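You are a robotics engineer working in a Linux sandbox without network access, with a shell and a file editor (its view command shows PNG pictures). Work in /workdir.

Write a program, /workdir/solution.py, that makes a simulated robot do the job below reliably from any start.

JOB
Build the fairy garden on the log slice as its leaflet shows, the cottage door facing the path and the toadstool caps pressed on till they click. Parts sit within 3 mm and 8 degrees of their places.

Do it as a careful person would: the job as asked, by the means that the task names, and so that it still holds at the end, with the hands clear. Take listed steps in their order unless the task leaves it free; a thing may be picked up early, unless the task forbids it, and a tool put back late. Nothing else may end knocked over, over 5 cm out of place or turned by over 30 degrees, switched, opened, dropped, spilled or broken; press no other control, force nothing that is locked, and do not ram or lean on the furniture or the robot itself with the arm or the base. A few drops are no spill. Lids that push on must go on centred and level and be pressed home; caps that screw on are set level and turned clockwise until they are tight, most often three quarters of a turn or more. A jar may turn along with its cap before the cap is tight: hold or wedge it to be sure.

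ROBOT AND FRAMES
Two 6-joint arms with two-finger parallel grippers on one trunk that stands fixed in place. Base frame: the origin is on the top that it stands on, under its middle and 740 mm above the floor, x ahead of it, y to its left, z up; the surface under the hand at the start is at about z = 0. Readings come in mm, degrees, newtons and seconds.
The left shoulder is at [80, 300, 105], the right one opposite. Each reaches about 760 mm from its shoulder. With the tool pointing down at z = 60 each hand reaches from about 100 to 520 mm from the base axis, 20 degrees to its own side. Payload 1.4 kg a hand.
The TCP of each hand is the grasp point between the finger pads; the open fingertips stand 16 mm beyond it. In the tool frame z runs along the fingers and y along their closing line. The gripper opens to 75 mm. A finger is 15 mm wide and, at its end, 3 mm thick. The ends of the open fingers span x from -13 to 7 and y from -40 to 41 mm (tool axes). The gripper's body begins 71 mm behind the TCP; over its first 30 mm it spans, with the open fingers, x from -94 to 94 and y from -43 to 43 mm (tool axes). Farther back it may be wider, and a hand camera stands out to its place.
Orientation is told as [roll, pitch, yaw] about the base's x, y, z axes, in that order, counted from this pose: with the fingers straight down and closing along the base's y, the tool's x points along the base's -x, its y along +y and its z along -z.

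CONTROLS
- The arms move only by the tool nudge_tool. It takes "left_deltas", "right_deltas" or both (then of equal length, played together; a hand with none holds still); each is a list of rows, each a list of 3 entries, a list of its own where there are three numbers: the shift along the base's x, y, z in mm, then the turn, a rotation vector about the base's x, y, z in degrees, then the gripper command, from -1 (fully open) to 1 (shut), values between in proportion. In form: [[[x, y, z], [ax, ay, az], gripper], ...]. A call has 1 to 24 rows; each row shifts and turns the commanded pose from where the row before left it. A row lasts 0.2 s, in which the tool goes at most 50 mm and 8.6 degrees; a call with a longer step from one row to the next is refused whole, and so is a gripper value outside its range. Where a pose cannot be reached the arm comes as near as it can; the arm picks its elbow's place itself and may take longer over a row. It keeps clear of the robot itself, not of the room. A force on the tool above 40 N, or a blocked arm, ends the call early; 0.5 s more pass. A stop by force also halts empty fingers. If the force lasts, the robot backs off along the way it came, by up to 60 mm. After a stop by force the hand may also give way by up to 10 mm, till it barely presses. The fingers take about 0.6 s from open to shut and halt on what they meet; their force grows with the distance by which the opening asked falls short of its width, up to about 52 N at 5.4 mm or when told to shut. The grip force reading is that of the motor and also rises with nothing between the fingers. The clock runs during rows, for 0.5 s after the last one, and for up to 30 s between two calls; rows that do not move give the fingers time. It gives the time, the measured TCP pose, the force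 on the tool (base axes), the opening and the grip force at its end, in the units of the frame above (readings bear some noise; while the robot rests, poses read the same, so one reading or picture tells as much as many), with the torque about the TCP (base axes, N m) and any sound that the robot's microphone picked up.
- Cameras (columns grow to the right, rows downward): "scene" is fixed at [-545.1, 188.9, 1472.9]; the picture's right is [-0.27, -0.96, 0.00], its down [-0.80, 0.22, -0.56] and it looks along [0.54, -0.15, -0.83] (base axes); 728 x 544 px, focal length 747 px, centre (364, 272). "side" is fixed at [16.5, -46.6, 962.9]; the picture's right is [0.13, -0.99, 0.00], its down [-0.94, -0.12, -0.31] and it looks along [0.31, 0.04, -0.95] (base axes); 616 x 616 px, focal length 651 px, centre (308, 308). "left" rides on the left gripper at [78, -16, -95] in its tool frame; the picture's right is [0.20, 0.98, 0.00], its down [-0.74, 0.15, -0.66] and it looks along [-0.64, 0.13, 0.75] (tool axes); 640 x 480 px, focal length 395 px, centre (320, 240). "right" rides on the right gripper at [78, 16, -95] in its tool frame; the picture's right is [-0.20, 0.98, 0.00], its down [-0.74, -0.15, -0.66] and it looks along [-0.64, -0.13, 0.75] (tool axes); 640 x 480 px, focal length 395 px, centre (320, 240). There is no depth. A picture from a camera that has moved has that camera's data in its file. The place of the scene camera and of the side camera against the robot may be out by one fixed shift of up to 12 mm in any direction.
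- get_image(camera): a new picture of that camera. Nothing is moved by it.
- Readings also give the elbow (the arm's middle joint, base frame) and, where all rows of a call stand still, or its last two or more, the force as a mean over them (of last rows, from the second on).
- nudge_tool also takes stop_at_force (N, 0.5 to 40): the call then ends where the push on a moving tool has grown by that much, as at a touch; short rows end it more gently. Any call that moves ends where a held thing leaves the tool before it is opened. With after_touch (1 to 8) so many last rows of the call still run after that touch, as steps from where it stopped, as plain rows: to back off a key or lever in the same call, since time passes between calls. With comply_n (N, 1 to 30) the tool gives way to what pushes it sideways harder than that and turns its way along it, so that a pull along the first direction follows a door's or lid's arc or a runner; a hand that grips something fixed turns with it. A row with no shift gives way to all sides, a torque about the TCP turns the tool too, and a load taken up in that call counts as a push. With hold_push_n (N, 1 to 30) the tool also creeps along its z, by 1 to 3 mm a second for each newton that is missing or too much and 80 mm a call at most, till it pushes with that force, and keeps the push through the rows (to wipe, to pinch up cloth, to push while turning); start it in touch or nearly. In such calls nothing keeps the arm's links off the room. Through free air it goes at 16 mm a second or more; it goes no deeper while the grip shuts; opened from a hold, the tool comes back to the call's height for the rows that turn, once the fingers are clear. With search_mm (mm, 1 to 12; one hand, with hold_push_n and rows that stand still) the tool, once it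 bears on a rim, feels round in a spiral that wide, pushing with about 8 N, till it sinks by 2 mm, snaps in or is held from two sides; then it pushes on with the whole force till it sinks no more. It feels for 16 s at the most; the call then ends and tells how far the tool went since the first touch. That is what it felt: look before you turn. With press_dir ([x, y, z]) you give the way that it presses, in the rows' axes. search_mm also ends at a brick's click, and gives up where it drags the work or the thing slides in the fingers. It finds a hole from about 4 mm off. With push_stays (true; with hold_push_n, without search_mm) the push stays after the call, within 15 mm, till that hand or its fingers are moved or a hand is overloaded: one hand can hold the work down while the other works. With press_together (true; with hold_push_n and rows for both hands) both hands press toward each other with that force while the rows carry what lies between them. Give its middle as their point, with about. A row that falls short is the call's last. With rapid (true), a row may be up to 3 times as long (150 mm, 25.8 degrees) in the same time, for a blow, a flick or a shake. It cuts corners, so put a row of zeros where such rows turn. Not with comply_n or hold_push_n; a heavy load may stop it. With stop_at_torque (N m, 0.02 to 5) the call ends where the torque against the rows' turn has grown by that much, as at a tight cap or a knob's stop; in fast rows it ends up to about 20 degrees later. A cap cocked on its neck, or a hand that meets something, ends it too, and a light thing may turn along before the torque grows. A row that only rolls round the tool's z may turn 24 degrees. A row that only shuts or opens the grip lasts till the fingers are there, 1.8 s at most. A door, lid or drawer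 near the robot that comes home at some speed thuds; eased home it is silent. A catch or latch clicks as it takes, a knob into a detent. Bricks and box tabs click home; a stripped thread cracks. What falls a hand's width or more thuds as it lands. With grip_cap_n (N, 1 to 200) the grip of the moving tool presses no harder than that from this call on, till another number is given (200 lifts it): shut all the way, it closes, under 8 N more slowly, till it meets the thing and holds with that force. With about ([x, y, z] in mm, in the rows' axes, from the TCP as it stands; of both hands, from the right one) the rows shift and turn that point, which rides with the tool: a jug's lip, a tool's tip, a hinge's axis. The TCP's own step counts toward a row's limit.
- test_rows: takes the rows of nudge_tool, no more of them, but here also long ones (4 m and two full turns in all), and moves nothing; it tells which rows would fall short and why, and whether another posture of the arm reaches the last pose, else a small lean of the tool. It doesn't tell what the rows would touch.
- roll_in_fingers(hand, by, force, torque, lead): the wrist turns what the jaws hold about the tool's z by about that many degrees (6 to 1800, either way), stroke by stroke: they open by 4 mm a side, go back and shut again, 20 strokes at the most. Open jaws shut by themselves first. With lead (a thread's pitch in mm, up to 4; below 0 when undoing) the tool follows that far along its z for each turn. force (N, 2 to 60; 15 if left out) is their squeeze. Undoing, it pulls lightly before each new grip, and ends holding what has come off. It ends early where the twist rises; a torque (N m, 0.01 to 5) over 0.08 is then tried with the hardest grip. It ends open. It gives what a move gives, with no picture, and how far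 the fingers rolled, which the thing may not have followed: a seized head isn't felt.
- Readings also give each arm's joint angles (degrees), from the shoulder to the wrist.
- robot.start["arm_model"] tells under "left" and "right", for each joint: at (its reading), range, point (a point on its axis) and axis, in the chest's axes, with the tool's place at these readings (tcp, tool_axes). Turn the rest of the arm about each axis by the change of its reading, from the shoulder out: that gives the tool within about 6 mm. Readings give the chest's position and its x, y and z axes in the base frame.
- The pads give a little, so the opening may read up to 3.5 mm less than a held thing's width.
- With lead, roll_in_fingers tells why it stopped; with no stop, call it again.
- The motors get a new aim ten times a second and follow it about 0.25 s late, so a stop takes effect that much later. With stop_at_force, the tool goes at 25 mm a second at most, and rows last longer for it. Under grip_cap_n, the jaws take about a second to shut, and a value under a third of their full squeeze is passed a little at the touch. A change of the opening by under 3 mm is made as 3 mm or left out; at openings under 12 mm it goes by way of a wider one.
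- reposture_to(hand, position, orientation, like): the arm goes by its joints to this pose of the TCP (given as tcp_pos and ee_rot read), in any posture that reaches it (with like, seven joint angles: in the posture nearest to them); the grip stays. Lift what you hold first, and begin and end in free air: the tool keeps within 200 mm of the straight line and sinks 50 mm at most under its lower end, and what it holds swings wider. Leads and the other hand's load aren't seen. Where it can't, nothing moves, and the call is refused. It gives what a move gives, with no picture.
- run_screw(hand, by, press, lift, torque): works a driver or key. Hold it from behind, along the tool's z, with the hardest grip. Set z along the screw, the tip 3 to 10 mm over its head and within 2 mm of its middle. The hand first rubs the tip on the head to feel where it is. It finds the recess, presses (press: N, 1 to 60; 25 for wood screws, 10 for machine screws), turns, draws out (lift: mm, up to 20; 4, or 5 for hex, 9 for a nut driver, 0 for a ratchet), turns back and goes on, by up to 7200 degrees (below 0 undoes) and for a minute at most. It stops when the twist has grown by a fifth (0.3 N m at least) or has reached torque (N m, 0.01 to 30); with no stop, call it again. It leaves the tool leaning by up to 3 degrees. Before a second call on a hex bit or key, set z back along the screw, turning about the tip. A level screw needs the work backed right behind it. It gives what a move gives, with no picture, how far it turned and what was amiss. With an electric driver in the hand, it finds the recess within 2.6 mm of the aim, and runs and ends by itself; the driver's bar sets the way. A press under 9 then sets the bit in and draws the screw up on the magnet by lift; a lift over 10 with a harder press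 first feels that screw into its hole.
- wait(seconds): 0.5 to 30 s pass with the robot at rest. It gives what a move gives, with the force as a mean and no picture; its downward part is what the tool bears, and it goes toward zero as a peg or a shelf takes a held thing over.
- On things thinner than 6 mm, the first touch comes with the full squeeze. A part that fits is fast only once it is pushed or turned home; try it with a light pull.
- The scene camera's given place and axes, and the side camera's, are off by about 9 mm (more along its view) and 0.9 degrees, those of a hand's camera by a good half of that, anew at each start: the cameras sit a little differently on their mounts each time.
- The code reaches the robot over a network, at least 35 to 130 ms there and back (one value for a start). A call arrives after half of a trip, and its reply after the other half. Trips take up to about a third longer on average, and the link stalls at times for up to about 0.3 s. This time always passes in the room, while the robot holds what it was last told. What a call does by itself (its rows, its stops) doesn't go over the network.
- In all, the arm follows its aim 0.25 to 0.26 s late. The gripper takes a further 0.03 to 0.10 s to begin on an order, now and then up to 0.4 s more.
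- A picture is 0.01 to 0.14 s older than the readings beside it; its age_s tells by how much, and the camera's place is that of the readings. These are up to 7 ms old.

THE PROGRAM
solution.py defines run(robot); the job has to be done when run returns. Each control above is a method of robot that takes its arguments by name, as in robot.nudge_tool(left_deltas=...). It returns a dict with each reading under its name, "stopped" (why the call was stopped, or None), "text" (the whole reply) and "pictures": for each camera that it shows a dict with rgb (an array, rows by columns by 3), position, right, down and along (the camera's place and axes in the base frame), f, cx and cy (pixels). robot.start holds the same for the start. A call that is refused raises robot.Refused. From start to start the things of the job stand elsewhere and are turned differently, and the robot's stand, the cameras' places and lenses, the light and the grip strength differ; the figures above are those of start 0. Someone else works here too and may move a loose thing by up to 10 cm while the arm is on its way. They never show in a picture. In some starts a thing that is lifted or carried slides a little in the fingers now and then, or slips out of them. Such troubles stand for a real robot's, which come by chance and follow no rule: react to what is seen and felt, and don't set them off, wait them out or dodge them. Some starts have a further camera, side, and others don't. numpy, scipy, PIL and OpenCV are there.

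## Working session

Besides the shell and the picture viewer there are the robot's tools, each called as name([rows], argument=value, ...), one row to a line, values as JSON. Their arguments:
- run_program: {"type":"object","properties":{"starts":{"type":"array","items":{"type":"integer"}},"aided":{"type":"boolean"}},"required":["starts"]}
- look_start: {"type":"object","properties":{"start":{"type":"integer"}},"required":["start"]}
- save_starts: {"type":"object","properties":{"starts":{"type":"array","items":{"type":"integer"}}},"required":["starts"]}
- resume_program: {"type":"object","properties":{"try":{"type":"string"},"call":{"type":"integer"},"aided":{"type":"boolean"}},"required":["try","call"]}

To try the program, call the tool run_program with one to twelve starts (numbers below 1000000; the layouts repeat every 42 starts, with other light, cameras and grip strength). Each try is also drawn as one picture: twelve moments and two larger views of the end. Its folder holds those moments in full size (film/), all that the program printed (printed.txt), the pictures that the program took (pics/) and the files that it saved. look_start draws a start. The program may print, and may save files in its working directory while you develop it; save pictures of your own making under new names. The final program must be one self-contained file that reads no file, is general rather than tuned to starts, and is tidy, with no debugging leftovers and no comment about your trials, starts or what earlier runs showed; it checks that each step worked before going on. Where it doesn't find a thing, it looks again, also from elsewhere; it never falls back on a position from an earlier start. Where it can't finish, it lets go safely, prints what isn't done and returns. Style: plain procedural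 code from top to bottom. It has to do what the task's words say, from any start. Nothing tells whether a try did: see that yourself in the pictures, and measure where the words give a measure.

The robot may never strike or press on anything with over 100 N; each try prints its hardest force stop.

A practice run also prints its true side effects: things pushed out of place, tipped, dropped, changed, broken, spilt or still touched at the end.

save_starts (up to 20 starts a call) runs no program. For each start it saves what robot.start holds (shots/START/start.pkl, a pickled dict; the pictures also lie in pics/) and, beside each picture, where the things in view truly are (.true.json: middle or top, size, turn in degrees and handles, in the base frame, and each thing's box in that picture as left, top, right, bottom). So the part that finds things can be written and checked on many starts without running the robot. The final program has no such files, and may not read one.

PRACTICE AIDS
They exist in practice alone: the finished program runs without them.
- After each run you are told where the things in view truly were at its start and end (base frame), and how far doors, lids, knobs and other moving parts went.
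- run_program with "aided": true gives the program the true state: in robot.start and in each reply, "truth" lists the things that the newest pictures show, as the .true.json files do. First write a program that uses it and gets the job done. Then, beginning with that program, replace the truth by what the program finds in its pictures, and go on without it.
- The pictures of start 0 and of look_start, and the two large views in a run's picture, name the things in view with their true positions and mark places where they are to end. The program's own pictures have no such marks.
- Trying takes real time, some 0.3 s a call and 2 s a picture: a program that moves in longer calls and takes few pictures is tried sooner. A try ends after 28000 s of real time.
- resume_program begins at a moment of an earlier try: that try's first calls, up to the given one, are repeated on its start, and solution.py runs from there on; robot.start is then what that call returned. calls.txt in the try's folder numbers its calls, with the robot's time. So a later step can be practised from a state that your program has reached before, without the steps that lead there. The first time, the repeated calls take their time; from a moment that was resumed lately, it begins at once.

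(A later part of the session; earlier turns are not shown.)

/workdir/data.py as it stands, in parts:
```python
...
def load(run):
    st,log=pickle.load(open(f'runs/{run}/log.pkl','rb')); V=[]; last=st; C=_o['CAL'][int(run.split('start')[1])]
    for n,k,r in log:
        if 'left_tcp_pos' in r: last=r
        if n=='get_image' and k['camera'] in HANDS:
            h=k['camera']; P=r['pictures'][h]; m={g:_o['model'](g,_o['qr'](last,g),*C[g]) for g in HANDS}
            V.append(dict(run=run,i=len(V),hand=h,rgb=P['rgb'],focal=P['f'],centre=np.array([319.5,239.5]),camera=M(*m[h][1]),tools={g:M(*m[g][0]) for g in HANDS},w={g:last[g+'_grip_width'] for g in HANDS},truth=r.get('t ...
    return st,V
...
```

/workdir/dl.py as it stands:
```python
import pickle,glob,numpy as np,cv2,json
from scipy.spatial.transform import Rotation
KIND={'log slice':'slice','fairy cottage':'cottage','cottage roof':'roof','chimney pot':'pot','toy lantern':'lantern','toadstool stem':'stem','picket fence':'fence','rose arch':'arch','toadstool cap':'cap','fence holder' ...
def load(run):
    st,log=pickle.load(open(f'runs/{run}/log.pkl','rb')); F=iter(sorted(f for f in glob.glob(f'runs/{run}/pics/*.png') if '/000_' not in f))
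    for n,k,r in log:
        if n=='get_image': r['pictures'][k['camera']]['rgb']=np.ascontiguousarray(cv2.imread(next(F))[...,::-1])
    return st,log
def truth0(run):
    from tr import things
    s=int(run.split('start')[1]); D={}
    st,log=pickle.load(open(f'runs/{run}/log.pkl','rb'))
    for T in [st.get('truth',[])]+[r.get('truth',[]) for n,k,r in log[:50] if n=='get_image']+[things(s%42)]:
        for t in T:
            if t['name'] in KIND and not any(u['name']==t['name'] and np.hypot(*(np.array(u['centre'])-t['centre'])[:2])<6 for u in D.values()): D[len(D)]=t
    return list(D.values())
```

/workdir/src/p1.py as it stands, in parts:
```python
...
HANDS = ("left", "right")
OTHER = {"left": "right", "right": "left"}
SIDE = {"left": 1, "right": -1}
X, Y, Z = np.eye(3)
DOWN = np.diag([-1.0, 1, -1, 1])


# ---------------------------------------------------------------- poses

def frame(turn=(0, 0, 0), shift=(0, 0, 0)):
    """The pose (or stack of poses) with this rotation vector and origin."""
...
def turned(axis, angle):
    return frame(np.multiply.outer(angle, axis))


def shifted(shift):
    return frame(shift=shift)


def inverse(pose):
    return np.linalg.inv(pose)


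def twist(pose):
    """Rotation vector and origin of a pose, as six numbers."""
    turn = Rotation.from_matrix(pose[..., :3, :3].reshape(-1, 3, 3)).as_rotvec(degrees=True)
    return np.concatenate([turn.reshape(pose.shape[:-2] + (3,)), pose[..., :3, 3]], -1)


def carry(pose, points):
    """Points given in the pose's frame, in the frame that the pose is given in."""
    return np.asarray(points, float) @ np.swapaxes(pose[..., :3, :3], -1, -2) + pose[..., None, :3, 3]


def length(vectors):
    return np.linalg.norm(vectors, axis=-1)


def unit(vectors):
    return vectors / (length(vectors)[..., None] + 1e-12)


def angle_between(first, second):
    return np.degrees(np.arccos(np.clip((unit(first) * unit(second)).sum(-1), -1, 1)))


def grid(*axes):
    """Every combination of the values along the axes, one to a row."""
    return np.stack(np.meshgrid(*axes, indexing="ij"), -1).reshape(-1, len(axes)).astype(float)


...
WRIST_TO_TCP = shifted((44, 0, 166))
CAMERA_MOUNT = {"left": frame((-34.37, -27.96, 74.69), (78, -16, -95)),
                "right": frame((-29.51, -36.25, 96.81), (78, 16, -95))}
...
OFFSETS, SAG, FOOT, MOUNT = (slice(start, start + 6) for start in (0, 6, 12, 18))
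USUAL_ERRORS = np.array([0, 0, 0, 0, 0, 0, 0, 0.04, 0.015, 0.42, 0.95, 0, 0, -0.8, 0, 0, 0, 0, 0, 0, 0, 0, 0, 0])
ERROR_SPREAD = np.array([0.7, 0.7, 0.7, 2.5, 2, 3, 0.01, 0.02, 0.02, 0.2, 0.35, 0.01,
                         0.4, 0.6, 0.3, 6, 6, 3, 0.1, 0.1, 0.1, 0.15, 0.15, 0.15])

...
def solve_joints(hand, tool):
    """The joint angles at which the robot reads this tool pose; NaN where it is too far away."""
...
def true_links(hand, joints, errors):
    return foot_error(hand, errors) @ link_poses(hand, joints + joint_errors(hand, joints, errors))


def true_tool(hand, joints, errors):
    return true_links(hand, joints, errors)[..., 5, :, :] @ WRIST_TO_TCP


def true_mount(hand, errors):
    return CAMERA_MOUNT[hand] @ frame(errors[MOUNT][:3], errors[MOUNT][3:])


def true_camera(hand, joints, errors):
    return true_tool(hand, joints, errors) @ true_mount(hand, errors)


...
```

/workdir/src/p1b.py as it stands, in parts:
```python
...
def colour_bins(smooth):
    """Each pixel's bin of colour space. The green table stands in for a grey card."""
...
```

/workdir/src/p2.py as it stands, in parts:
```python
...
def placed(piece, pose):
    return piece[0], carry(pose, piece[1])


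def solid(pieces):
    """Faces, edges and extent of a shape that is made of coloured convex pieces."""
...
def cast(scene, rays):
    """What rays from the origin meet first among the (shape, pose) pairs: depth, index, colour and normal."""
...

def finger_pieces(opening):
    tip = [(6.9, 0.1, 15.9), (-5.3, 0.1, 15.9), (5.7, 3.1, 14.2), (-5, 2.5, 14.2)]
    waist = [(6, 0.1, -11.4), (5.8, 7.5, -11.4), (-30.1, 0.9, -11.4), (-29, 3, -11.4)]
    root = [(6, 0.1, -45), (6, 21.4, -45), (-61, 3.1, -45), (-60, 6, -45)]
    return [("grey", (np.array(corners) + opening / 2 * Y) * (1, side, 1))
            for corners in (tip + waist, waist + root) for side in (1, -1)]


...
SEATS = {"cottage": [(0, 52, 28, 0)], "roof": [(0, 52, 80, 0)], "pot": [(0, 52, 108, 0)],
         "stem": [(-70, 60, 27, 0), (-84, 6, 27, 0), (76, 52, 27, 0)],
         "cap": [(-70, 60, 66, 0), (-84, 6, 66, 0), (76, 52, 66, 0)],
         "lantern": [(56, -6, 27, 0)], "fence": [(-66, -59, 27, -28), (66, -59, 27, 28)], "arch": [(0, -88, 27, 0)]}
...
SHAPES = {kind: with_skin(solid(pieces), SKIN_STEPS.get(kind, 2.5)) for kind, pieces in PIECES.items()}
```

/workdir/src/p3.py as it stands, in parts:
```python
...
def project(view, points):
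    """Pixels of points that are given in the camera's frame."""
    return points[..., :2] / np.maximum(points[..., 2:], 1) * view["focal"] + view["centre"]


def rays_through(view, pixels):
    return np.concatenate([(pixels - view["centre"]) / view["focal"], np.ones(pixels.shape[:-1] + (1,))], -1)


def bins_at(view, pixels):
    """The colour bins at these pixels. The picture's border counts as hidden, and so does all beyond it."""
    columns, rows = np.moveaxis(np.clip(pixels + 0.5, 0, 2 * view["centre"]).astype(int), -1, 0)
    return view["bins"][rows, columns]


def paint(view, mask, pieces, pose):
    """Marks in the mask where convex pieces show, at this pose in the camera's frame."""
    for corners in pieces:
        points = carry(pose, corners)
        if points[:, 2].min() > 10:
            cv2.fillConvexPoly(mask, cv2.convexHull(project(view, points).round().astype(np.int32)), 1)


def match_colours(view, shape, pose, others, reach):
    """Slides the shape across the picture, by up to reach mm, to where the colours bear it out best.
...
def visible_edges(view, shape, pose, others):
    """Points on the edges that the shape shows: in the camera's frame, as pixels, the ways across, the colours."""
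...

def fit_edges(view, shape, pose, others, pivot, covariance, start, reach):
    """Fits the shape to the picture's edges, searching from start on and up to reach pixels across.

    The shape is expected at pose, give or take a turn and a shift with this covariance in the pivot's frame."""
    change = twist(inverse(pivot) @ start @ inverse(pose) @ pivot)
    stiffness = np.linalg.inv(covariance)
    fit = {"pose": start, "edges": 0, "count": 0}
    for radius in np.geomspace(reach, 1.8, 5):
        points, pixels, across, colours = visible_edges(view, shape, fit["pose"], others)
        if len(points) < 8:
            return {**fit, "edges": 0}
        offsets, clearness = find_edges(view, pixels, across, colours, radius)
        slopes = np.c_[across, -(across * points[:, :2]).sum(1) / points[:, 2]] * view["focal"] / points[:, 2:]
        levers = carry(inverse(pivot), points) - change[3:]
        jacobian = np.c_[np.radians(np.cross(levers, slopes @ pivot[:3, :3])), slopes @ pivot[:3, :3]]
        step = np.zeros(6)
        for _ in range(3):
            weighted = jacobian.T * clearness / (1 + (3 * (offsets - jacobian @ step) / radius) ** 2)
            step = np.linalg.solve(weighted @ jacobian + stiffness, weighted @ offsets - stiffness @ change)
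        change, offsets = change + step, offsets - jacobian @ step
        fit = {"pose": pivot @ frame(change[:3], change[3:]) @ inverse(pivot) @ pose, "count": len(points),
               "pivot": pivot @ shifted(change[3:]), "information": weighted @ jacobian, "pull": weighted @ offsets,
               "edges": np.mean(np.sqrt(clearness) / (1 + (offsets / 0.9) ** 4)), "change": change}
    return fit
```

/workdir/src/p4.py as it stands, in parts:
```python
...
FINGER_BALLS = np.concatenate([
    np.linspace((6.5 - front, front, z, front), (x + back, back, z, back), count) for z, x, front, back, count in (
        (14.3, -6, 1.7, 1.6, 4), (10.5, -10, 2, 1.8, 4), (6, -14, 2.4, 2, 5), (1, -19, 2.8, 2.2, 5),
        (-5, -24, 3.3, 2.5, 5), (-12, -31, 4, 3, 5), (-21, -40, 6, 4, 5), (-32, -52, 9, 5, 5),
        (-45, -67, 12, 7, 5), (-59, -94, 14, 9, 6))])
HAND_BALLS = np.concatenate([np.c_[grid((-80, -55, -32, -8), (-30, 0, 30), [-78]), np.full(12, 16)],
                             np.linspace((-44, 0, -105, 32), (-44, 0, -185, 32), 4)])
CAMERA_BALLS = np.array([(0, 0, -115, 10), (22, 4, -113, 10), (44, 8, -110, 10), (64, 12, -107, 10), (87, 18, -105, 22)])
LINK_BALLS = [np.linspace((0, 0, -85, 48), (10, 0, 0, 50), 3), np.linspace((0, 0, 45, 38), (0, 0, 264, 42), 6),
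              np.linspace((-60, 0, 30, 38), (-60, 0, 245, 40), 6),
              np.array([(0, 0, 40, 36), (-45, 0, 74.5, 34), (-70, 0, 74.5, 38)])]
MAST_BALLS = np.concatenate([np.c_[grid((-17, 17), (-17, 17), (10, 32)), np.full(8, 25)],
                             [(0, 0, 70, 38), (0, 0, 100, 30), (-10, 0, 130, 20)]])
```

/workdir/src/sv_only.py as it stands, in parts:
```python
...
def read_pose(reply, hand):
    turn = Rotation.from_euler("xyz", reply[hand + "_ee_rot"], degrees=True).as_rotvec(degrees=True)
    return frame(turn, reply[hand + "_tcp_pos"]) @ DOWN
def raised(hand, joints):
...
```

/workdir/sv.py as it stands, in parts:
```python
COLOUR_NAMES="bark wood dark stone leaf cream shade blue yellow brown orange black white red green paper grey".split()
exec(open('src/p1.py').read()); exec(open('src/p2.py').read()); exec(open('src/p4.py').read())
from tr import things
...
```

View /workdir/v/a.png

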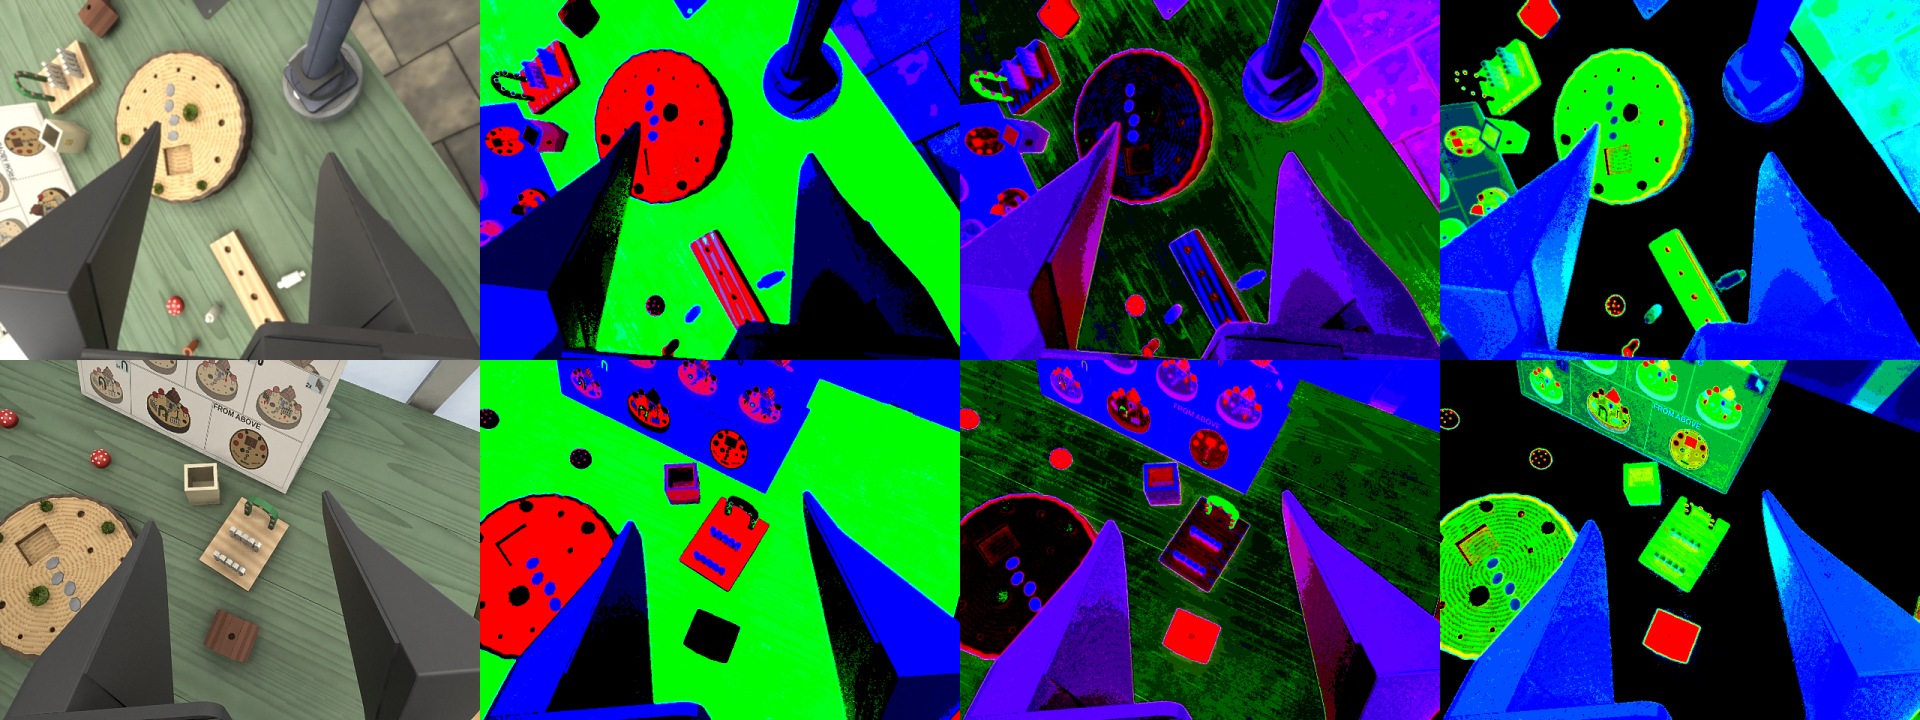

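```bash
cd /workdir; python - <<'E'
s=open('src/p1.py').read()
s=s.replace('''def carry(pose, points):''','''def adjoint(pose):
    """The matrix that carries a small twist out of the pose's frame."""
    matrix = np.zeros(pose.shape[:-2] + (6, 6))
    matrix[..., :3, :3] = matrix[..., 3:, 3:] = pose[..., :3, :3]
    matrix[..., 3:, :3] = np.radians(np.cross(pose[..., :3, 3:], pose[..., :3, :3], axis=-2))
    return matrix


def carry(pose, points):''')
s=s.replace("0.4, 0.6, 0.3, 6, 6, 3, 0.1, 0.1, 0.1, 0.15, 0.15, 0.15])","0.4, 0.6, 0.3, 6, 6, 3, 0.15, 0.15, 0.15, 0.25, 0.25, 0.35])")
open('src/p1.py','w').write(s)
s=open('src/p2.py').read()
s=s.rstrip()+'''

# For each kind: its main colour, the turn about its own axis that leaves it the same, and the ways it can rest.
UPRIGHT, ON_FACE, UPSIDE_DOWN = (0, 0, 0), (90, 0, 0), (180, 0, 0)
KINDS = {
    "slice": ("rings", 360, [UPRIGHT]), "fence holder": ("wood", 180, [UPRIGHT]), "peg holder": ("wood", 180, [UPRIGHT]),
    "cottage": ("cream", 360, [UPRIGHT, ON_FACE, (-90, 0, 0), (0, 90, 0), (0, -90, 0), UPSIDE_DOWN]),
    "roof": ("brown", 180, [UPRIGHT, ON_FACE, (0, 28, 0), (0, 134, 0), UPSIDE_DOWN]),
    "pot": ("orange", 15, [UPRIGHT, (87, 0, 0), UPSIDE_DOWN]), "stem": ("white", 15, [UPRIGHT, (93, 0, 0)]),
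    "cap": ("red", 15, [UPRIGHT, UPSIDE_DOWN]), "lantern": ("yellow", 15, [(89, 0, 0)]),
    "fence": ("white", 180, [ON_FACE]), "arch": ("green", 180, [ON_FACE]),
}
# The holes of the holders, laid out like the seats.
SOCKETS = {"fence holder": {kind: [(0, y, 9, 0) for y in (-44, 0, 44)] for kind in ("fence", "arch")},
           "peg holder": {kind: [(x, 0, 9.5, 0) for x in range(-84, 85, 42)] for kind in ("lantern", "pot")}}
'''
open('src/p2.py','w').write(s)
s=open('src/p4.py').read()
s=s.rstrip()+'''


def hand_balls(hand, opening):
    """The balls of the fingers and then of the rest of the hand, in the tool's frame."""
    finger = FINGER_BALLS + (0, opening / 2, 0, 0)
    return np.concatenate([finger, finger * (1, -1, 1, 1), CAMERA_BALLS * (1, -SIDE[hand], 1, 1), HAND_BALLS])


def arm_balls(hand, joints, errors, in_hand):
    """The balls in the hand and then those of the links from the wrist down, in the base frame."""
    links = true_links(hand, joints, errors)
    groups = [(links[..., 5, :, :] @ WRIST_TO_TCP, in_hand)] + [(links[..., i, :, :], LINK_BALLS[i]) for i in (3, 2, 1, 0)]
    return (np.concatenate([carry(pose, balls[:, :3]) for pose, balls in groups], -2),
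            np.concatenate([balls[:, 3] for _, balls in groups]))
'''
open('src/p4.py','w').write(s)
E
cat > src/p5.py <<'E'


# ---------------------------------------------------------------- views, and what they tell of the arms

def read_pose(reply, hand):
    turn = Rotation.from_euler("xyz", reply[hand + "_ee_rot"], degrees=True).as_rotvec(degrees=True)
    return frame(turn, reply[hand + "_tcp_pos"]) @ DOWN


def joints_now(job, hand):
    return solve_joints(hand, read_pose(job["reply"], hand))


def opening_now(job, hand):
    return job["reply"][hand + "_grip_width"]


def tool_now(job, hand):
    return true_tool(hand, joints_now(job, hand), job["errors"][hand])


def view_of(rgb, focal):
    smooth = cv2.GaussianBlur(rgb, (0, 0), 0.6)
    return {"smooth": smooth, "bins": colour_bins(smooth), "focal": focal, "centre": (np.array(rgb.shape[1::-1]) - 1) / 2}


def take_view(job, hand):
    """A new picture from a hand's camera, with the camera's pose and how that depends on the arm's errors."""
    picture = job["robot"].get_image(camera=hand)["pictures"][hand]
    joints, errors = joints_now(job, hand), job["errors"][hand]
    camera = true_camera(hand, joints, errors)
    nudged = np.array([true_camera(hand, joints, errors + 0.01 * change) for change in np.eye(len(errors))])
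    view = {**view_of(picture["rgb"], picture["f"]), "hand": hand, "joints": joints, "camera": camera,
            "slopes": twist(inverse(camera) @ nudged).T / 0.01, "opening": opening_now(job, hand),
            "other joints": joints_now(job, OTHER[hand])}
    job["views"].append(view)
    return view


def hide_robot(job, view):
    """Marks the pixels that show the robot itself, and the picture's border, as hidden."""
    hand, other = view["hand"], OTHER[view["hand"]]
    mask = np.ones(view["bins"].shape, np.uint8)
    mask[3:round(0.85 * len(mask)), 3:-3] = 0
    fingers = [corners for _, corners in finger_pieces(view["opening"], 62)]
    paint(view, mask, fingers, inverse(true_mount(hand, job["errors"][hand])))
    for centres, radii in (arm_balls(hand, view["joints"], job["errors"][hand], np.zeros((0, 4))),
                           arm_balls(other, view["other joints"], job["errors"][other], hand_balls(other, 75)),
                           (MAST_BALLS[:, :3], MAST_BALLS[:, 3])):
        centres = carry(inverse(view["camera"]), centres)
        for centre, radius in zip(centres, radii):
            if centre[2] > 2 * radius:
                cv2.circle(mask, project(view, centre).astype(int).tolist(), int(radius * view["focal"] / centre[2]), 1, -1)
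    view["bins"][mask > 0] = HIDDEN


def find_mount(job, hand):
    """Finds how the camera sits on its hand, from the open fingers in the mean of its pictures so far."""
    views = [view for view in job["views"] if view["hand"] == hand]
    view = view_of(np.uint8(np.mean([view["smooth"] for view in views], 0)), views[0]["focal"])
    pieces = finger_pieces(np.mean([view["opening"] for view in views]), 42)
    shape = solid([placed(piece, inverse(CAMERA_MOUNT[hand])) for piece in pieces])
    view["bins"][round(0.8 * len(view["bins"])):] = HIDDEN
    start = match_colours(view, shape, np.eye(4), [], 16)[2]
    for reach in (12, 4):
        fit = fit_edges(view, shape, np.eye(4), [], np.eye(4), np.diag([0.3] * 3 + [5] * 3) ** 2, start, reach)
        start = fit["pose"]
    say("mount", hand, twist(inverse(fit["pose"])), fit["edges"], fit["count"])
    if fit["edges"] < 0.4:
        raise Setback("the " + hand + " fingers weren't found in their camera's pictures")
    job["errors"][hand][MOUNT] = job["usual errors"][hand][MOUNT] = twist(inverse(fit["pose"]))


def sighting_slopes(job, view, thing, pivot):
    """How a thing's pose in a view, about the pivot, depends on the arms' errors and the landmarks' places."""
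    slopes = np.zeros((6, 48 + 3 * len(job["landmarks"])))
    slopes[:, 24 * HANDS.index(view["hand"]):][:, :24] = -adjoint(inverse(pivot)) @ view["slopes"]
    slopes[2:5, 48 + 3 * thing["number"]:][:, :3] = np.eye(3)
    return slopes


def sighting_noise(pivot):
    """What the model of the arm leaves unexplained in a single view, in degrees and mm."""
    return np.repeat([0.15, 0.35 + 0.0012 * length(pivot[:3, 3])], 3)


def add_sighting(job, view, thing, fit):
    noise = sighting_noise(fit["pivot"])
    strengths, ways = np.linalg.eigh(fit["information"] * np.outer(noise, noise))
    strengths = np.maximum(strengths, 1e-6)
    weights = np.sqrt(strengths / (1 + strengths))
    job["sightings"].append({
        "view": view, "thing": thing, "before": inverse(fit["pivot"]), "after": inverse(fit["pose"]) @ fit["pivot"],
        "root": weights[:, None] * ways.T / noise, "offset": weights / strengths * (ways.T @ (fit["pull"] * noise)),
        "slopes": sighting_slopes(job, view, thing, fit["pivot"])})
    adjust(job)


def adjust(job):
    """Brings the arms' errors and the landmarks' places into line with all sightings."""
    sightings, count = job["sightings"], len(job["landmarks"])
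    stiffness = np.concatenate([ERROR_SPREAD, ERROR_SPREAD, np.tile((5, 25, 25), count)]) ** -2.0
    slopes = np.zeros((len(sightings), 6, len(stiffness)))
    for rows, sighting in zip(slopes, sightings):
        rows[:, :sighting["slopes"].shape[1]] = sighting["root"] @ sighting["slopes"]
    for _ in range(4):
        misfits = np.zeros((len(sightings), 6))
        if sightings:
            before, cameras, poses, after, roots, offsets = map(np.array, zip(*[
                (s["before"], s["view"]["camera"], s["thing"]["pose"], s["after"], s["root"], s["offset"]) for s in sightings]))
            misfits = (roots @ twist(before @ inverse(cameras) @ poses @ after)[..., None])[..., 0] - offsets
        flat = slopes.reshape(-1, len(stiffness))
        weighted = flat.T * np.repeat(1 / (1 + (misfits ** 2).sum(1) / 12), 6)
        job["covariance"] = np.linalg.inv(weighted @ flat + np.diag(stiffness))
        strayed = np.concatenate([job["errors"][hand] - job["usual errors"][hand] for hand in HANDS] + [np.zeros(3 * count)])
        step = -job["covariance"] @ (weighted @ misfits.ravel() + stiffness * strayed)
        for thing, (turn, x, y) in zip(job["landmarks"], step[48:].reshape(-1, 3)):
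            thing["pose"] = frame(turn * Z, middle_of(thing) + (x, y, 0)) @ shifted(-middle_of(thing)) @ thing["pose"]
        for hand, change in zip(HANDS, step[:48].reshape(2, -1)):
            job["errors"][hand] += change
            views = [view for view in job["views"] if view["hand"] == hand]
            for view, camera in zip(views, true_camera(hand, np.array([view["joints"] for view in views]), job["errors"][hand])):
                view["camera"] = camera
        if abs(flat @ step).max(initial=0) < 1:
            break
    job["misfits"] = misfits


# ---------------------------------------------------------------- things

def middle_of(thing):
    return carry(thing["pose"], [SHAPES[thing["kind"]]["middle"]])[0]


def things_of(job, kind):
    return [thing for thing in job["things"] if thing["kind"] == kind]


def place_on(thing, x, y, z, turn):
    return thing["pose"] @ frame(turn * Z, (x, y, z))


def add_thing(job, kind, pose):
    """Enters a thing at rest. It serves as a landmark for good, also after it has left its place."""
    thing = {"kind": kind, "pose": pose, "number": len(job["landmarks"])}
    job["landmarks"].append(thing)
    job["things"].append(thing)
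    adjust(job)
    return thing


def forget(job, thing):
    job["things"] = [other for other in job["things"] if other is not thing]


def scene_for(job, view, thing):
    """The other things that lie near the line of sight to this one, in the camera's frame."""
    shape, back, scene = SHAPES[thing["kind"]], inverse(view["camera"]), []
    way = unit(middle_of(thing) - view["camera"][:3, 3])
    for other in job["things"]:
        aside = length(np.cross(way, middle_of(other) - view["camera"][:3, 3]))
        if other is not thing and aside < shape["radius"] + SHAPES[other["kind"]]["radius"]:
            scene.append((SHAPES[other["kind"]], back @ other["pose"]))
    return scene


def view_worth(view, kind, pose):
    """How well a view would show such a thing: the share of it that is in the picture, and less from afar."""
    points = carry(inverse(view["camera"]) @ pose, SHAPES[kind]["skin"][::10])
    if points[:, 2].min() < 30:
        return 0
    return np.mean(bins_at(view, project(view, points)) != HIDDEN) ** 2 * 300 / points[:, 2].mean()


def best_views(views, kind, pose, count):
    worth = np.array([view_worth(view, kind, pose) for view in views])
    return [views[index] for index in np.argsort(-worth)[:count] if worth[index] > 0.12]


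def measure(view, kind, pose, others, pivot, covariance):
    """Fits a kind's shape near its expected pose. The fit's quality is about 1 where the thing is there."""
    shape = SHAPES[kind]
    spreads = np.sqrt(np.diag(covariance))
    reach = 2 + 3 * spreads[3:].max()
    start = match_colours(view, shape, pose, others, reach)[2]
    slack = (1 + np.radians(spreads[:3].max()) * shape["radius"]) * view["focal"] / pivot[2, 3]
    fit = fit_edges(view, shape, pose, others, pivot, covariance, start, np.clip(1.5 * slack, 3, 9))
    score, share, _ = match_colours(view, shape, fit["pose"], others, 0.01)
    return {**fit, "share": share, "colours": score / (share + 0.02), "quality": fit["edges"] * score / (share + 0.02)}


def sight(job, view, thing):
    """Measures a thing at rest in a view, as far around its expected pose as that is in doubt."""
    back = inverse(view["camera"])
    pivot = back @ shifted(middle_of(thing))
    slopes = sighting_slopes(job, view, thing, pivot)
    covariance = slopes @ job["covariance"] @ slopes.T + np.diag(2 * sighting_noise(pivot)) ** 2
    return measure(view, thing["kind"], back @ thing["pose"], scene_for(job, view, thing), pivot, covariance)


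# ---------------------------------------------------------------- finding things

CELL = 5
MAP_X, MAP_Y = np.arange(-250, 900, CELL), np.arange(-850, 851, CELL)
CELLS = grid(MAP_X, MAP_Y, [0]).astype(np.float32)


def map_bins(view, height):
    """The colour bins that a view has for the map's cells at this height."""
    points = carry(inverse(view["camera"]) @ shifted(height * Z), CELLS)
    return bins_at(view, project(view, points)).reshape(len(MAP_X), -1)


def likely_spots(views, kind, count):
    """The places where the kind's colour stands out most in a patch of its size."""
    shape, colour = SHAPES[kind], COLOUR_NAMES.index(KINDS[kind][0])
    height = 2 * shape["middle"][2] - 3 if len(KINDS[kind][2]) == 1 and KINDS[kind][2][0] == UPRIGHT else 0.35 * shape["radius"]
    bins = np.array([map_bins(view, height) for view in views])
    seen = bins != HIDDEN
    share = np.float32((LIKENESS[bins, colour] + seen).sum(0) / (2 * seen.sum(0) + 0.5))
    size = np.sqrt(np.ptp(shape["corners"][:, :2], axis=0).prod()) / 3 / CELL
    blobs = cv2.GaussianBlur(share, (0, 0), size) - cv2.GaussianBlur(share, (0, 0), 2.5 * size)
    peaks = np.nonzero(((blobs >= cv2.dilate(blobs, np.ones((2 * int(size) + 5,) * 2))) & (blobs > 0.06)).ravel())[0]
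    return CELLS[peaks[np.argsort(-blobs.ravel()[peaks])][:count]].astype(float)


def rest_poses(kind, spot):
    """The ways in which such a thing may rest with its middle over a spot on a level surface."""
    shape, (_, period, rests) = SHAPES[kind], KINDS[kind]
    poses = []
    for rest in rests:
        turns = np.arange(0, period if rest in (UPRIGHT, UPSIDE_DOWN) else 360, 6 if shape["radius"] > 70 else 15)
        foot = carry(frame(rest), [shape["middle"]])[0] * (1, 1, 0) + carry(frame(rest), shape["corners"])[:, 2].min() * Z
        poses.extend(shifted(spot) @ turned(Z, turns) @ frame(rest, -foot))
    return poses


def level_to(view, matched, pose):
    """The pose moved level so that the camera sees it where it was matched."""
    eye, target = view["camera"][:3, 3], (view["camera"] @ matched)[:3, 3]
    return shifted(eye + (target - eye) * (pose[2, 3] - eye[2]) / (target[2] - eye[2]) - pose[:3, 3]) @ pose


def best_pose(job, views, kind, poses, reach):
    """Which of the poses the colours bear out best: all are tried in the best view, the best few in others too."""
    views = best_views(views, kind, poses[0], 4)
    totals, shares = np.zeros(len(poses)), np.full(len(poses), 0.1)
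    chosen, poses = range(len(poses)), list(poses)
    for view in views:
        others = scene_for(job, view, {"kind": kind, "pose": poses[0]})
        for index in chosen:
            score, share, matched = match_colours(view, SHAPES[kind], inverse(view["camera"]) @ poses[index], others, reach)
            totals[index] += score
            shares[index] += share
            if view is views[0]:
                poses[index] = level_to(view, matched, poses[index])
        chosen = sorted(chosen, key=lambda index: -totals[index] / shares[index])[:10]
    return totals[chosen[0]] / shares[chosen[0]], poses[chosen[0]]


def confirm(job, views, kind, pose):
    """Enters a thing near this pose, if its shape fits in most of the views that should show it."""
    known = {key: list(job[key]) for key in ("landmarks", "things", "sightings")}
    thing = add_thing(job, kind, pose)
    marks = []
    for view in best_views(views, kind, pose, 10):
        fit = sight(job, view, thing)
        marks.append((fit["quality"], fit["share"], fit["edges"], fit["colours"]))
        if fit["quality"] > 0.25 and fit["share"] > 0.35:
            add_sighting(job, view, thing, fit)
    marks = np.array(marks).reshape(-1, 4)
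    thing["quality"] = marks[:, 0] @ marks[:, 1] / (marks[:, 1].sum() + 0.2)
    say("confirm", kind, middle_of(thing), thing["quality"], marks[:, 2], marks[:, 3])
    if thing["quality"] > 0.25:
        return thing
    job.update(known)
    adjust(job)
    return None


def search(job, views, kind, wanted):
    """Looks for more things of a kind in the views, first in the holders' holes, and gives those that it finds."""
    sockets = [[place_on(holder, *socket)] for holder in job["things"] for socket in SOCKETS.get(holder["kind"], {}).get(kind, [])]
    found = []
    for groups, reach in ((lambda: sockets, 5), (lambda: [rest_poses(kind, spot) for spot in likely_spots(views, kind, wanted + 5)], 50 if kind == "slice" else 18)):
        if len(found) == wanted:
            break
        ranked = sorted((best_pose(job, views, kind, poses, reach) for poses in groups()), key=lambda pair: -pair[0])
        say(kind, [(round(float(s), 2), *p[:2, 3].round().tolist()) for s, p in ranked])
        for score, pose in ranked:
            if score > 0.3 and len(found) < wanted and not any(length(middle_of(t) - middle_of({"kind": kind, "pose": pose})) < 15 for t in job["things"] if t["kind"] in SEATS):
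                thing = confirm(job, views, kind, pose)
                found += [thing] if thing else []
    return found
E
python - <<'E'
s=open('/workdir/src/p2.py').read()
s=s.replace('def finger_pieces(opening):','def finger_pieces(opening, depth):').replace('''    root = [(6, 0.1, -45), (6, 21.4, -45), (-61, 3.1, -45), (-60, 6, -45)]
''','''    root = waist + np.array([(0, 0, -1), (0, 0.413, -1), (-0.92, 0.066, -1), (-0.92, 0.09, -1)]) * (depth - 11.4)
''').replace("(tip + waist, waist + root)","(tip + waist, [*waist, *root])")
open('/workdir/src/p2.py','w').write(s)
s=open('/workdir/src/p1.py').read()
s=s.replace('''DOWN = np.diag([-1.0, 1, -1, 1])
''','''DOWN = np.diag([-1.0, 1, -1, 1])


class Setback(Exception):
    """A step that didn't work out."""
''')
open('/workdir/src/p1.py','w').write(s)
E
cat > off2.py <<'E'
import time,sys,os
os.environ['OPENBLAS_NUM_THREADS']='1'
for f in('p1','p1b','p2','p3','p4','p5'): exec(compile(open(f'src/{f}.py').read(),f,'exec'))
cv2.setNumThreads(1)
from dl import *; from mont import mont
VERB=True
def say(*a):
    if VERB: print(*[np.round(x, 2).tolist() if isinstance(x, (np.ndarray, float, np.floating)) else x for x in a])
class One:
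    def get_image(s,camera): return s.r
def survey_job(run):
    st,log=load(run); R=One(); job=dict(robot=R,reply=st,errors={h:USUAL_ERRORS.copy() for h in HANDS},views=[],landmarks=[],things=[],sightings=[]); job['usual errors']={h:USUAL_ERRORS.copy() for h in HANDS}
    for n,k,r in log:
        if n=='get_image':
            R.r=r; take_view(job,k['camera'])['i']=len(job['views'])-1
            if len(job['views'])==22: break
        elif 'left_tcp_pos' in r: job['reply']=r
    for h in HANDS: find_mount(job,h)
    adjust(job)
    for v in job['views']: hide_robot(job,v)
    return job
def compare(job,run):
    T=truth0(run); A=[];Bq=[];out=[]; used=set()
    for t in job['things']:
        c=[(length(np.array(u['centre'][:2])-middle_of(t)[:2]),i) for i,u in enumerate(T) if KIND[u['name']]==t['kind']]
        if c and min(c)[0]<30: used.add(min(c)[1]); A.append((t,T[min(c)[1]]))
        else: out.append('FALSE %s %s q%.2f'%(t['kind'],middle_of(t).round(),t['quality']))
    out+=['MISS %s %s'%(u['name'],u['centre']) for i,u in enumerate(T) if i not in used]
    if len(A)>2:
        a=np.array([middle_of(t)[:2] for t,u in A])@[1,1j]; b=np.array([u['centre'][:2] for t,u in A])@[1,1j]; r=((b-b.mean())*np.conj(a-a.mean())).sum(); r/=abs(r); e=abs((a-a.mean())*r-(b-b.mean()))
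        for (t,u),x in zip(A,e):
            tilt=angle_between(t['pose'][:3,2],Z); per=KINDS[t['kind']][1]; dy=(twist(t['pose'])[2]+np.degrees(np.angle(r))-u['yaw']+per/2)%per-per/2
            if abs(tilt-u['tilt'])>10 or (per>15 and abs(dy)>4) or x>4 or abs(middle_of(t)[2]-u['centre'][2])>5: out.append('OFF %s d%.1f tilt %d/%d dyaw %d z %d'%(t['kind'],x,tilt,u['tilt'],dy,middle_of(t)[2]))
        out.insert(0,'gauge %.1f %.2f err %.1f/%.1f minq %.2f'%(abs(a.mean()-b.mean()),np.degrees(np.angle(r)),np.median(e),e.max(),min(t['quality'] for t,u in A)))
    return out
def draw(job,v,things=None):
    im=v['smooth'].copy(); im[v['bins']==HIDDEN]//=2
    for t in things or job['things']:
        if view_worth(v,t['kind'],t['pose'])>0:
            for u in visible_edges(v,SHAPES[t['kind']],inverse(v['camera'])@t['pose'],scene_for(job,v,t))[1]: im[int(round(u[1])),int(round(u[0]))]=(0,255,255)
    return im
WANT={'slice':1,'fence holder':1,'peg holder':1,'roof':1,'cottage':1,'cap':3,'stem':3,'arch':1,'fence':2,'lantern':1,'pot':1}
if __name__=='__main__':
    VERB=len(sys.argv)==2
    for s in sys.argv[1:]:
        t0=time.time(); run='011_start'+s; job=survey_job(run)
        for k,n in WANT.items(): search(job,job['views'],k,n)
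        print(s,'%.0fs'%(time.time()-t0),len(job['sightings']),np.percentile(length(job['misfits']),[50,90]).round(1),compare(job,run),flush=True)
        job['robot']=None; pickle.dump(job,open(f'v/job{s}.pkl','wb'))
E
python off2.py 19 2>&1 | cut -c1-260
```

```text
mount left [0.13, -0.1, -0.08, -2.39, 2.16, 1.73] 0.53 407
mount right [-0.16, -0.06, -0.12, 1.66, -2.39, 2.49] 0.56 387
slice []
slice [(0.8, 202.0, -55.0), (0.22, 565.0, -698.0), (0.22, 281.0, 219.0), (0.19, 868.0, 75.0), (-0.0, 181.0, -927.0)]
confirm slice [215.96, -80.65, 26.5] 0.66 [0.76, 0.83, 0.86, 0.81, 0.82, 0.79, 0.81, 0.97] [0.82, 0.81, 0.81, 0.81, 0.84, 0.84, 0.83, 0.83]
fence holder []
fence holder [(0.78, 375.0, -311.0), (0.51, 662.0, -732.0), (0.46, 251.0, 243.0), (0.39, 870.0, -356.0), (0.34, 194.0, -26.0), (0.32, 379.0, 618.0)]
confirm fence holder [375.44, -314.92, 10.0] 0.59 [0.86, 0.84, 0.88, 0.79, 0.85, 0.8, 0.86, 0.85] [0.75, 0.79, 0.77, 0.72, 0.67, 0.72, 0.7, 0.6]
peg holder []
peg holder [(0.78, 254.0, 220.0), (0.52, 390.0, -321.0), (0.5, 689.0, -779.0), (0.37, 276.0, -66.0), (0.34, 248.0, -130.0), (0.33, 189.0, -39.0)]
confirm peg holder [251.64, 211.67, 10.0] 0.69 [0.72, 0.84, 0.96, 0.96, 0.8, 0.98, 0.85, 0.93] [0.85, 0.81, 0.81, 0.79, 0.88, 0.82, 0.74, 0.79]
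roof []
roof [(0.92, 243.0, -353.0), (0.64, 515.0, -259.0), (0.57, 358.0, 598.0), (0.56, 291.0, -747.0), (0.55, 874.0, -360.0), (0.43, 585.0, 762.0)]
confirm roof [242.36, -357.36, 19.2] 0.65 [0.56, 0.82, 0.7, 0.63, 0.82, 0.81, 0.73, 0.71, 0.68, 0.74] [0.88, 0.94, 0.96, 0.92, 0.94, 0.94, 0.93, 0.92, 0.93, 0.93]
cottage []
cottage [(0.67, -93.0, -430.0), (0.65, 248.0, 167.0), (0.64, 249.0, 251.0), (0.5, 371.0, 651.0), (0.47, -129.0, 546.0), (0.46, 382.0, 545.0)]
confirm cottage [-92.89, -459.99, 25.3] 0.09 [0.19] [0.61]
confirm cottage [239.4, 135.51, 22.15] 0.21 [0.3, 0.42, 0.47, 0.35, 0.36, 0.66] [0.61, 0.55, 0.49, 0.47, 0.41, 0.58]
confirm cottage [248.65, 281.48, 22.15] 0.21 [0.4, 0.38, 0.37, 0.41, 0.35, 0.43, 0.44, 0.35] [0.6, 0.61, 0.62, 0.55, 0.45, 0.52, 0.43, 0.61]
confirm cottage [363.86, 622.25, 25.3] 0.1 [0.17, 0.2, 0.21, 0.26, 0.32, 0.21] [0.39, 0.49, 0.5, 0.5, 0.35, 0.48]
confirm cottage [-98.49, 546.36, 22.15] 0.09 [0.2, 0.26] [0.58, 0.39]
confirm cottage [374.51, 515.78, 25.3] 0.11 [0.32, 0.41, 0.19, 0.21, 0.19, 0.3] [0.36, 0.38, 0.49, 0.5, 0.45, 0.32]
cap []
cap [(0.67, 52.0, 160.0), (0.63, 409.0, -32.0), (0.59, 403.0, 166.0), (0.47, 227.0, -337.0), (0.46, 419.0, 244.0), (0.46, 227.0, -377.0), (0.28, -82.0, 426.0), (0.26, -80.0, 515.0)]
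confirm cap [53.34, 157.13, 9.5] 0.42 [0.67, 0.84, 0.92] [0.58, 0.55, 0.62]
confirm cap [405.62, -26.08, 9.5] 0.47 [0.85, 0.78, 0.87, 0.85, 0.78, 0.74, 0.82] [0.66, 0.57, 0.61, 0.58, 0.57, 0.6, 0.52]
confirm cap [404.43, 165.16, 9.5] 0.4 [0.72, 0.67, 0.71, 0.74, 0.73, 0.73, 0.67, 0.64, 0.71, 0.73] [0.59, 0.54, 0.6, 0.57, 0.55, 0.53, 0.59, 0.62, 0.56, 0.64]
stem []
stem [(0.65, -47.0, -30.0), (0.64, 128.0, 228.0), (0.59, 165.0, 212.0), (0.52, 40.0, 12.0), (0.52, 315.0, 198.0), (0.49, 51.0, 202.0), (0.46, 71.0, 385.0), (0.44, -66.0, 504.0)]
confirm stem [-26.06, -41.41, 8.0] 0.28 [0.5] [0.69]
confirm stem [124.58, 227.0, 23.5] 0.43 [0.8, 0.61, 0.85] [0.57, 0.55, 0.79]
confirm stem [188.3, 212.87, 8.0] 0.29 [0.46, 0.49, 0.55, 0.47, 0.62, 0.52] [0.56, 0.51, 0.46, 0.63, 0.69, 0.65]
arch [(0.62, 422.0, -324.0), (0.0, 373.0, -318.0), (-0.01, 333.0, -310.0)]
confirm arch [420.38, -323.51, 49.5] 0.43 [0.76, 0.76, 0.75, 0.76, 0.73, 0.74, 0.75, 0.62] [0.61, 0.62, 0.61, 0.59, 0.6, 0.59, 0.59, 0.5]
fence [(0.77, 377.0, -316.0), (0.77, 333.0, -310.0), (0.08, 421.0, -320.0)]
confirm fence [376.92, -316.86, 32.25] 0.44 [0.74, 0.74, 0.75, 0.76, 0.76, 0.78, 0.57, 0.53] [0.75, 0.79, 0.68, 0.64, 0.71, 0.53, 0.48, 0.51]
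confirm fence [333.96, -310.84, 32.25] 0.52 [0.76, 0.77, 0.77, 0.63, 0.75, 0.56, 0.75, 0.78] [0.81, 0.74, 0.79, 0.61, 0.75, 0.65, 0.83, 0.76]
lantern [(0.77, 253.0, 293.0), (0.19, 256.0, 252.0), (0.19, 250.0, 210.0), (0.18, 249.0, 170.0), (0.18, 250.0, 125.0)]
confirm lantern [252.83, 293.69, 49.25] 0.57 [0.75, 0.76, 0.92, 0.93, 0.78, 0.65, 0.9, 0.76] [0.77, 0.72, 0.78, 0.75, 0.67, 0.7, 0.65, 0.7]
pot [(0.21, 250.0, 289.0), (0.12, 254.0, 252.0), (0.12, 252.0, 210.0), (0.11, 253.0, 125.0), (0.1, 253.0, 167.0)]
pot [(0.68, 416.0, 241.0), (0.5, 232.0, -361.0), (0.47, 247.0, -340.0), (0.42, 401.0, 150.0), (0.38, 317.0, -802.0), (0.33, 420.0, 629.0)]
confirm pot [412.93, 241.24, 17.05] 0.36 [0.54, 0.58, 0.46, 0.55, 0.73, 0.69, 0.6, 0.63] [0.48, 0.67, 0.65, 0.52, 0.65, 0.69, 0.63, 0.68]
19 15s 103 [1.6 3.2] ['gauge 9.1 0.44 err 0.9/6.0 minq 0.29', 'FALSE stem [-26. -42.   8.] q0.28', 'MISS fairy cottage [439.0, -209.0, 30.0]', 'MISS toadstool stem [334.0, 212.0, 24.0]', 'OFF cap d1.7 tilt 179/0 dyaw -6 z 9', 'OFF cap d5.7 tilt 179/0 dyaw 7 z 
```

```bash
cd /workdir; cat > colfit.py <<'E'
import off2; from off2 import *
off2.VERB=False
def tpose(u):
    k=KIND[u['name']]; Rr=turned(Z,u['yaw'])@turned(X,u['tilt']); c=np.array(u['centre'],float)
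    if u['tilt']==0: return shifted((*c[:2],u['foot_top_z'][0]))@Rr
    return None
D={c:[] for c in COLOUR_NAMES}; rng=np.random.default_rng(0)
for s in sys.argv[1:]:
    run='011_start'+s; job=survey_job(run); V=job['views']; sl=search(job,V,'slice',1)[0]; T=truth0(run)
    G=sl['pose']@inverse(tpose([u for u in T if u['name']=='log slice'][0]))
    for k in list(WANT)[1:]:
        for u in T:
            if KIND[u['name']]==k and u['tilt']==0:
                t=add_thing(job,k,G@tpose(u)); t['quality']=1; job['covariance'][-3:,-3:]=np.diag([1,9,9])
                for v in best_views(V,k,t['pose'],6):
                    f=sight(job,v,t)
                    if f['edges']>.45: add_sighting(job,v,t,f)
    print(s,compare(job,run),flush=True)
    for v in V:
        logs=np.log(v['smooth']+6.); F=logs@np.float32([[1,0,1/3],[-1,-1,1/3],[0,1,1/3]]); few=F[::5,::5].reshape(-1,3); F=F-np.median(few[(abs(few[:,:2]+.25)<.2).all(1)&(few[:,:2].sum(1)<-.25)&(few[:,2]>3.6)],0)
        for t in job['things']:
            if view_worth(v,t['kind'],t['pose'])<.3: continue
            f=sight(job,v,t)
            if f['edges']<.5: continue
            c=project(v,carry(f['pose'],SHAPES[t['kind']]['corners'])); px=rng.uniform(c.min(0),c.max(0),(1500 if t['kind']=='slice' else 250,2)).round(); px=px[bins_at(v,px)!=HIDDEN]
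            R=[cast([(SHAPES[t['kind']],f['pose'])]+scene_for(job,v,t),rays_through(v,px+d)) for d in((0,0),(1,0),(-1,0),(0,1),(0,-1))]
            ok=np.all([(r[1]==0)&(r[2]==R[0][2]) for r in R],0)
            for p,c in zip(px[ok].astype(int),R[0][2][ok]): D[COLOUR_NAMES[c]].append(F[p[1],p[0]])
        m=np.zeros((480,640),'u1'); paint(v,m,[c for _,c in finger_pieces(75,45)],inverse(true_mount(v['hand'],job['errors'][v['hand']]))); x=F[cv2.erode(m,np.ones((5,5)))>0]; D['grey']+=list(x[rng.choice(len(x),50)])
        b=map_bins(v,0).ravel(); near=(length(CELLS-middle_of(sl))<330)&(b!=HIDDEN)&(LIKENESS[b,0]>-.9); px=project(v,carry(inverse(v['camera']),CELLS[near])).astype(int)
        if len(px): px=px[rng.choice(len(px),100)]; D['table']+=list(F[px[:,1],px[:,0]])
pickle.dump({k:np.array(x) for k,x in D.items()},open('v/col%s.pkl'%sys.argv[1],'wb'))
E
(python colfit.py 0 1 2 3 4 14 & python colfit.py 17 19 21 24 30 34; wait) 2>&1 | cut -c1-250
cat > t.py <<'E'
import pickle,numpy as np,cv2
A=[pickle.load(open(f'v/col{s}.pkl','rb')) for s in(0,17)]; ims=[]
for n in A[0]:
    X=np.concatenate([a[n].reshape(-1,3) for a in A]); 
    if len(X)<5: continue
    print(n,len(X),np.median(X,0).round(2),(np.diff(np.percentile(X,[5,95],axis=0),axis=0)[0]/3.3).round(2)); col=[]
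    for j,lo,hi in ((1,-1.2,.8),(2,-2.4,1.2)):
        H=np.histogram2d(X[:,j],X[:,0],(100,110),((lo,hi),(-.8,1.4)))[0]; H=np.log1p(H); im=cv2.applyColorMap((H/H.max()*255).astype('u1')[::-1],cv2.COLORMAP_INFERNO); im=cv2.resize(im,None,fx=2,fy=2,interpolation=0)
        for a in (-.5,0,.5,1): cv2.line(im,(int((a+.8)*100),0),(int((a+.8)*100),240),(70,70,70) if a else (0,150,0),1)
        for a in (-2,-1,-.5,0,.5,1): y=int(200-(a-lo)/(hi-lo)*200); cv2.line(im,(0,y),(300,y),(70,70,70) if a else (0,150,0),1)
        col.append(im)
    im=np.vstack(col); cv2.putText(im,n,(2,14),0,.5,(255,255,255),1); ims.append(im)
ims+=[ims[0]*0]*(18-len(ims))
cv2.imwrite('v/a.png',np.vstack([np.hstack(ims[:9]),np.hstack(ims[9:])]))
E
python t.py
```

```text
Traceback (most recent call last):
  File "/workdir/colfit.py", line 9, in <module>
    run='011_start'+s; job=survey_job(run); V=job['views']; sl=search(job,V,'slice',1)[0]; T=truth0(run)
                           ~~~~~~~~~~^^^^^
  File "/workdir/off2.py", line 18, in survey_job
    for h in HANDS: find_mount(job,h)
                    ~~~~~~~~~~^^^^^^^
  File "p5", line 70, in find_mount
off2.Setback: the left fingers weren't found in their camera's pictures
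0 ['gauge 10.9 0.09 err 0.6/1.7 minq 0.69']
1 ['gauge 6.0 0.15 err 0.5/1.1 minq 0.70']
2 ['gauge 3.3 0.14 err 0.6/1.3 minq 0.67']
3 ['gauge 6.1 1.24 err 0.7/2.3 minq 0.64']
4 ['gauge 3.4 0.53 err 0.9/2.0 minq 0.67', 'MISS toadstool stem [166.0, 374.0, 8.0]']
14 ['gauge 3.1 0.52 err 0.4/1.0 minq 0.69']Traceback (most recent call last):
  File "/workdir/t.py", line 2, in <module>
    A=[pickle.load(open(f'v/col{s}.pkl','rb')) for s in(0,17)]; ims=[]
                   ~~~~^^^^^^^^^^^^^^^^^^^^^^
FileNotFoundError: [Errno 2] No such file or directory: 'v/col17.pkl'
```

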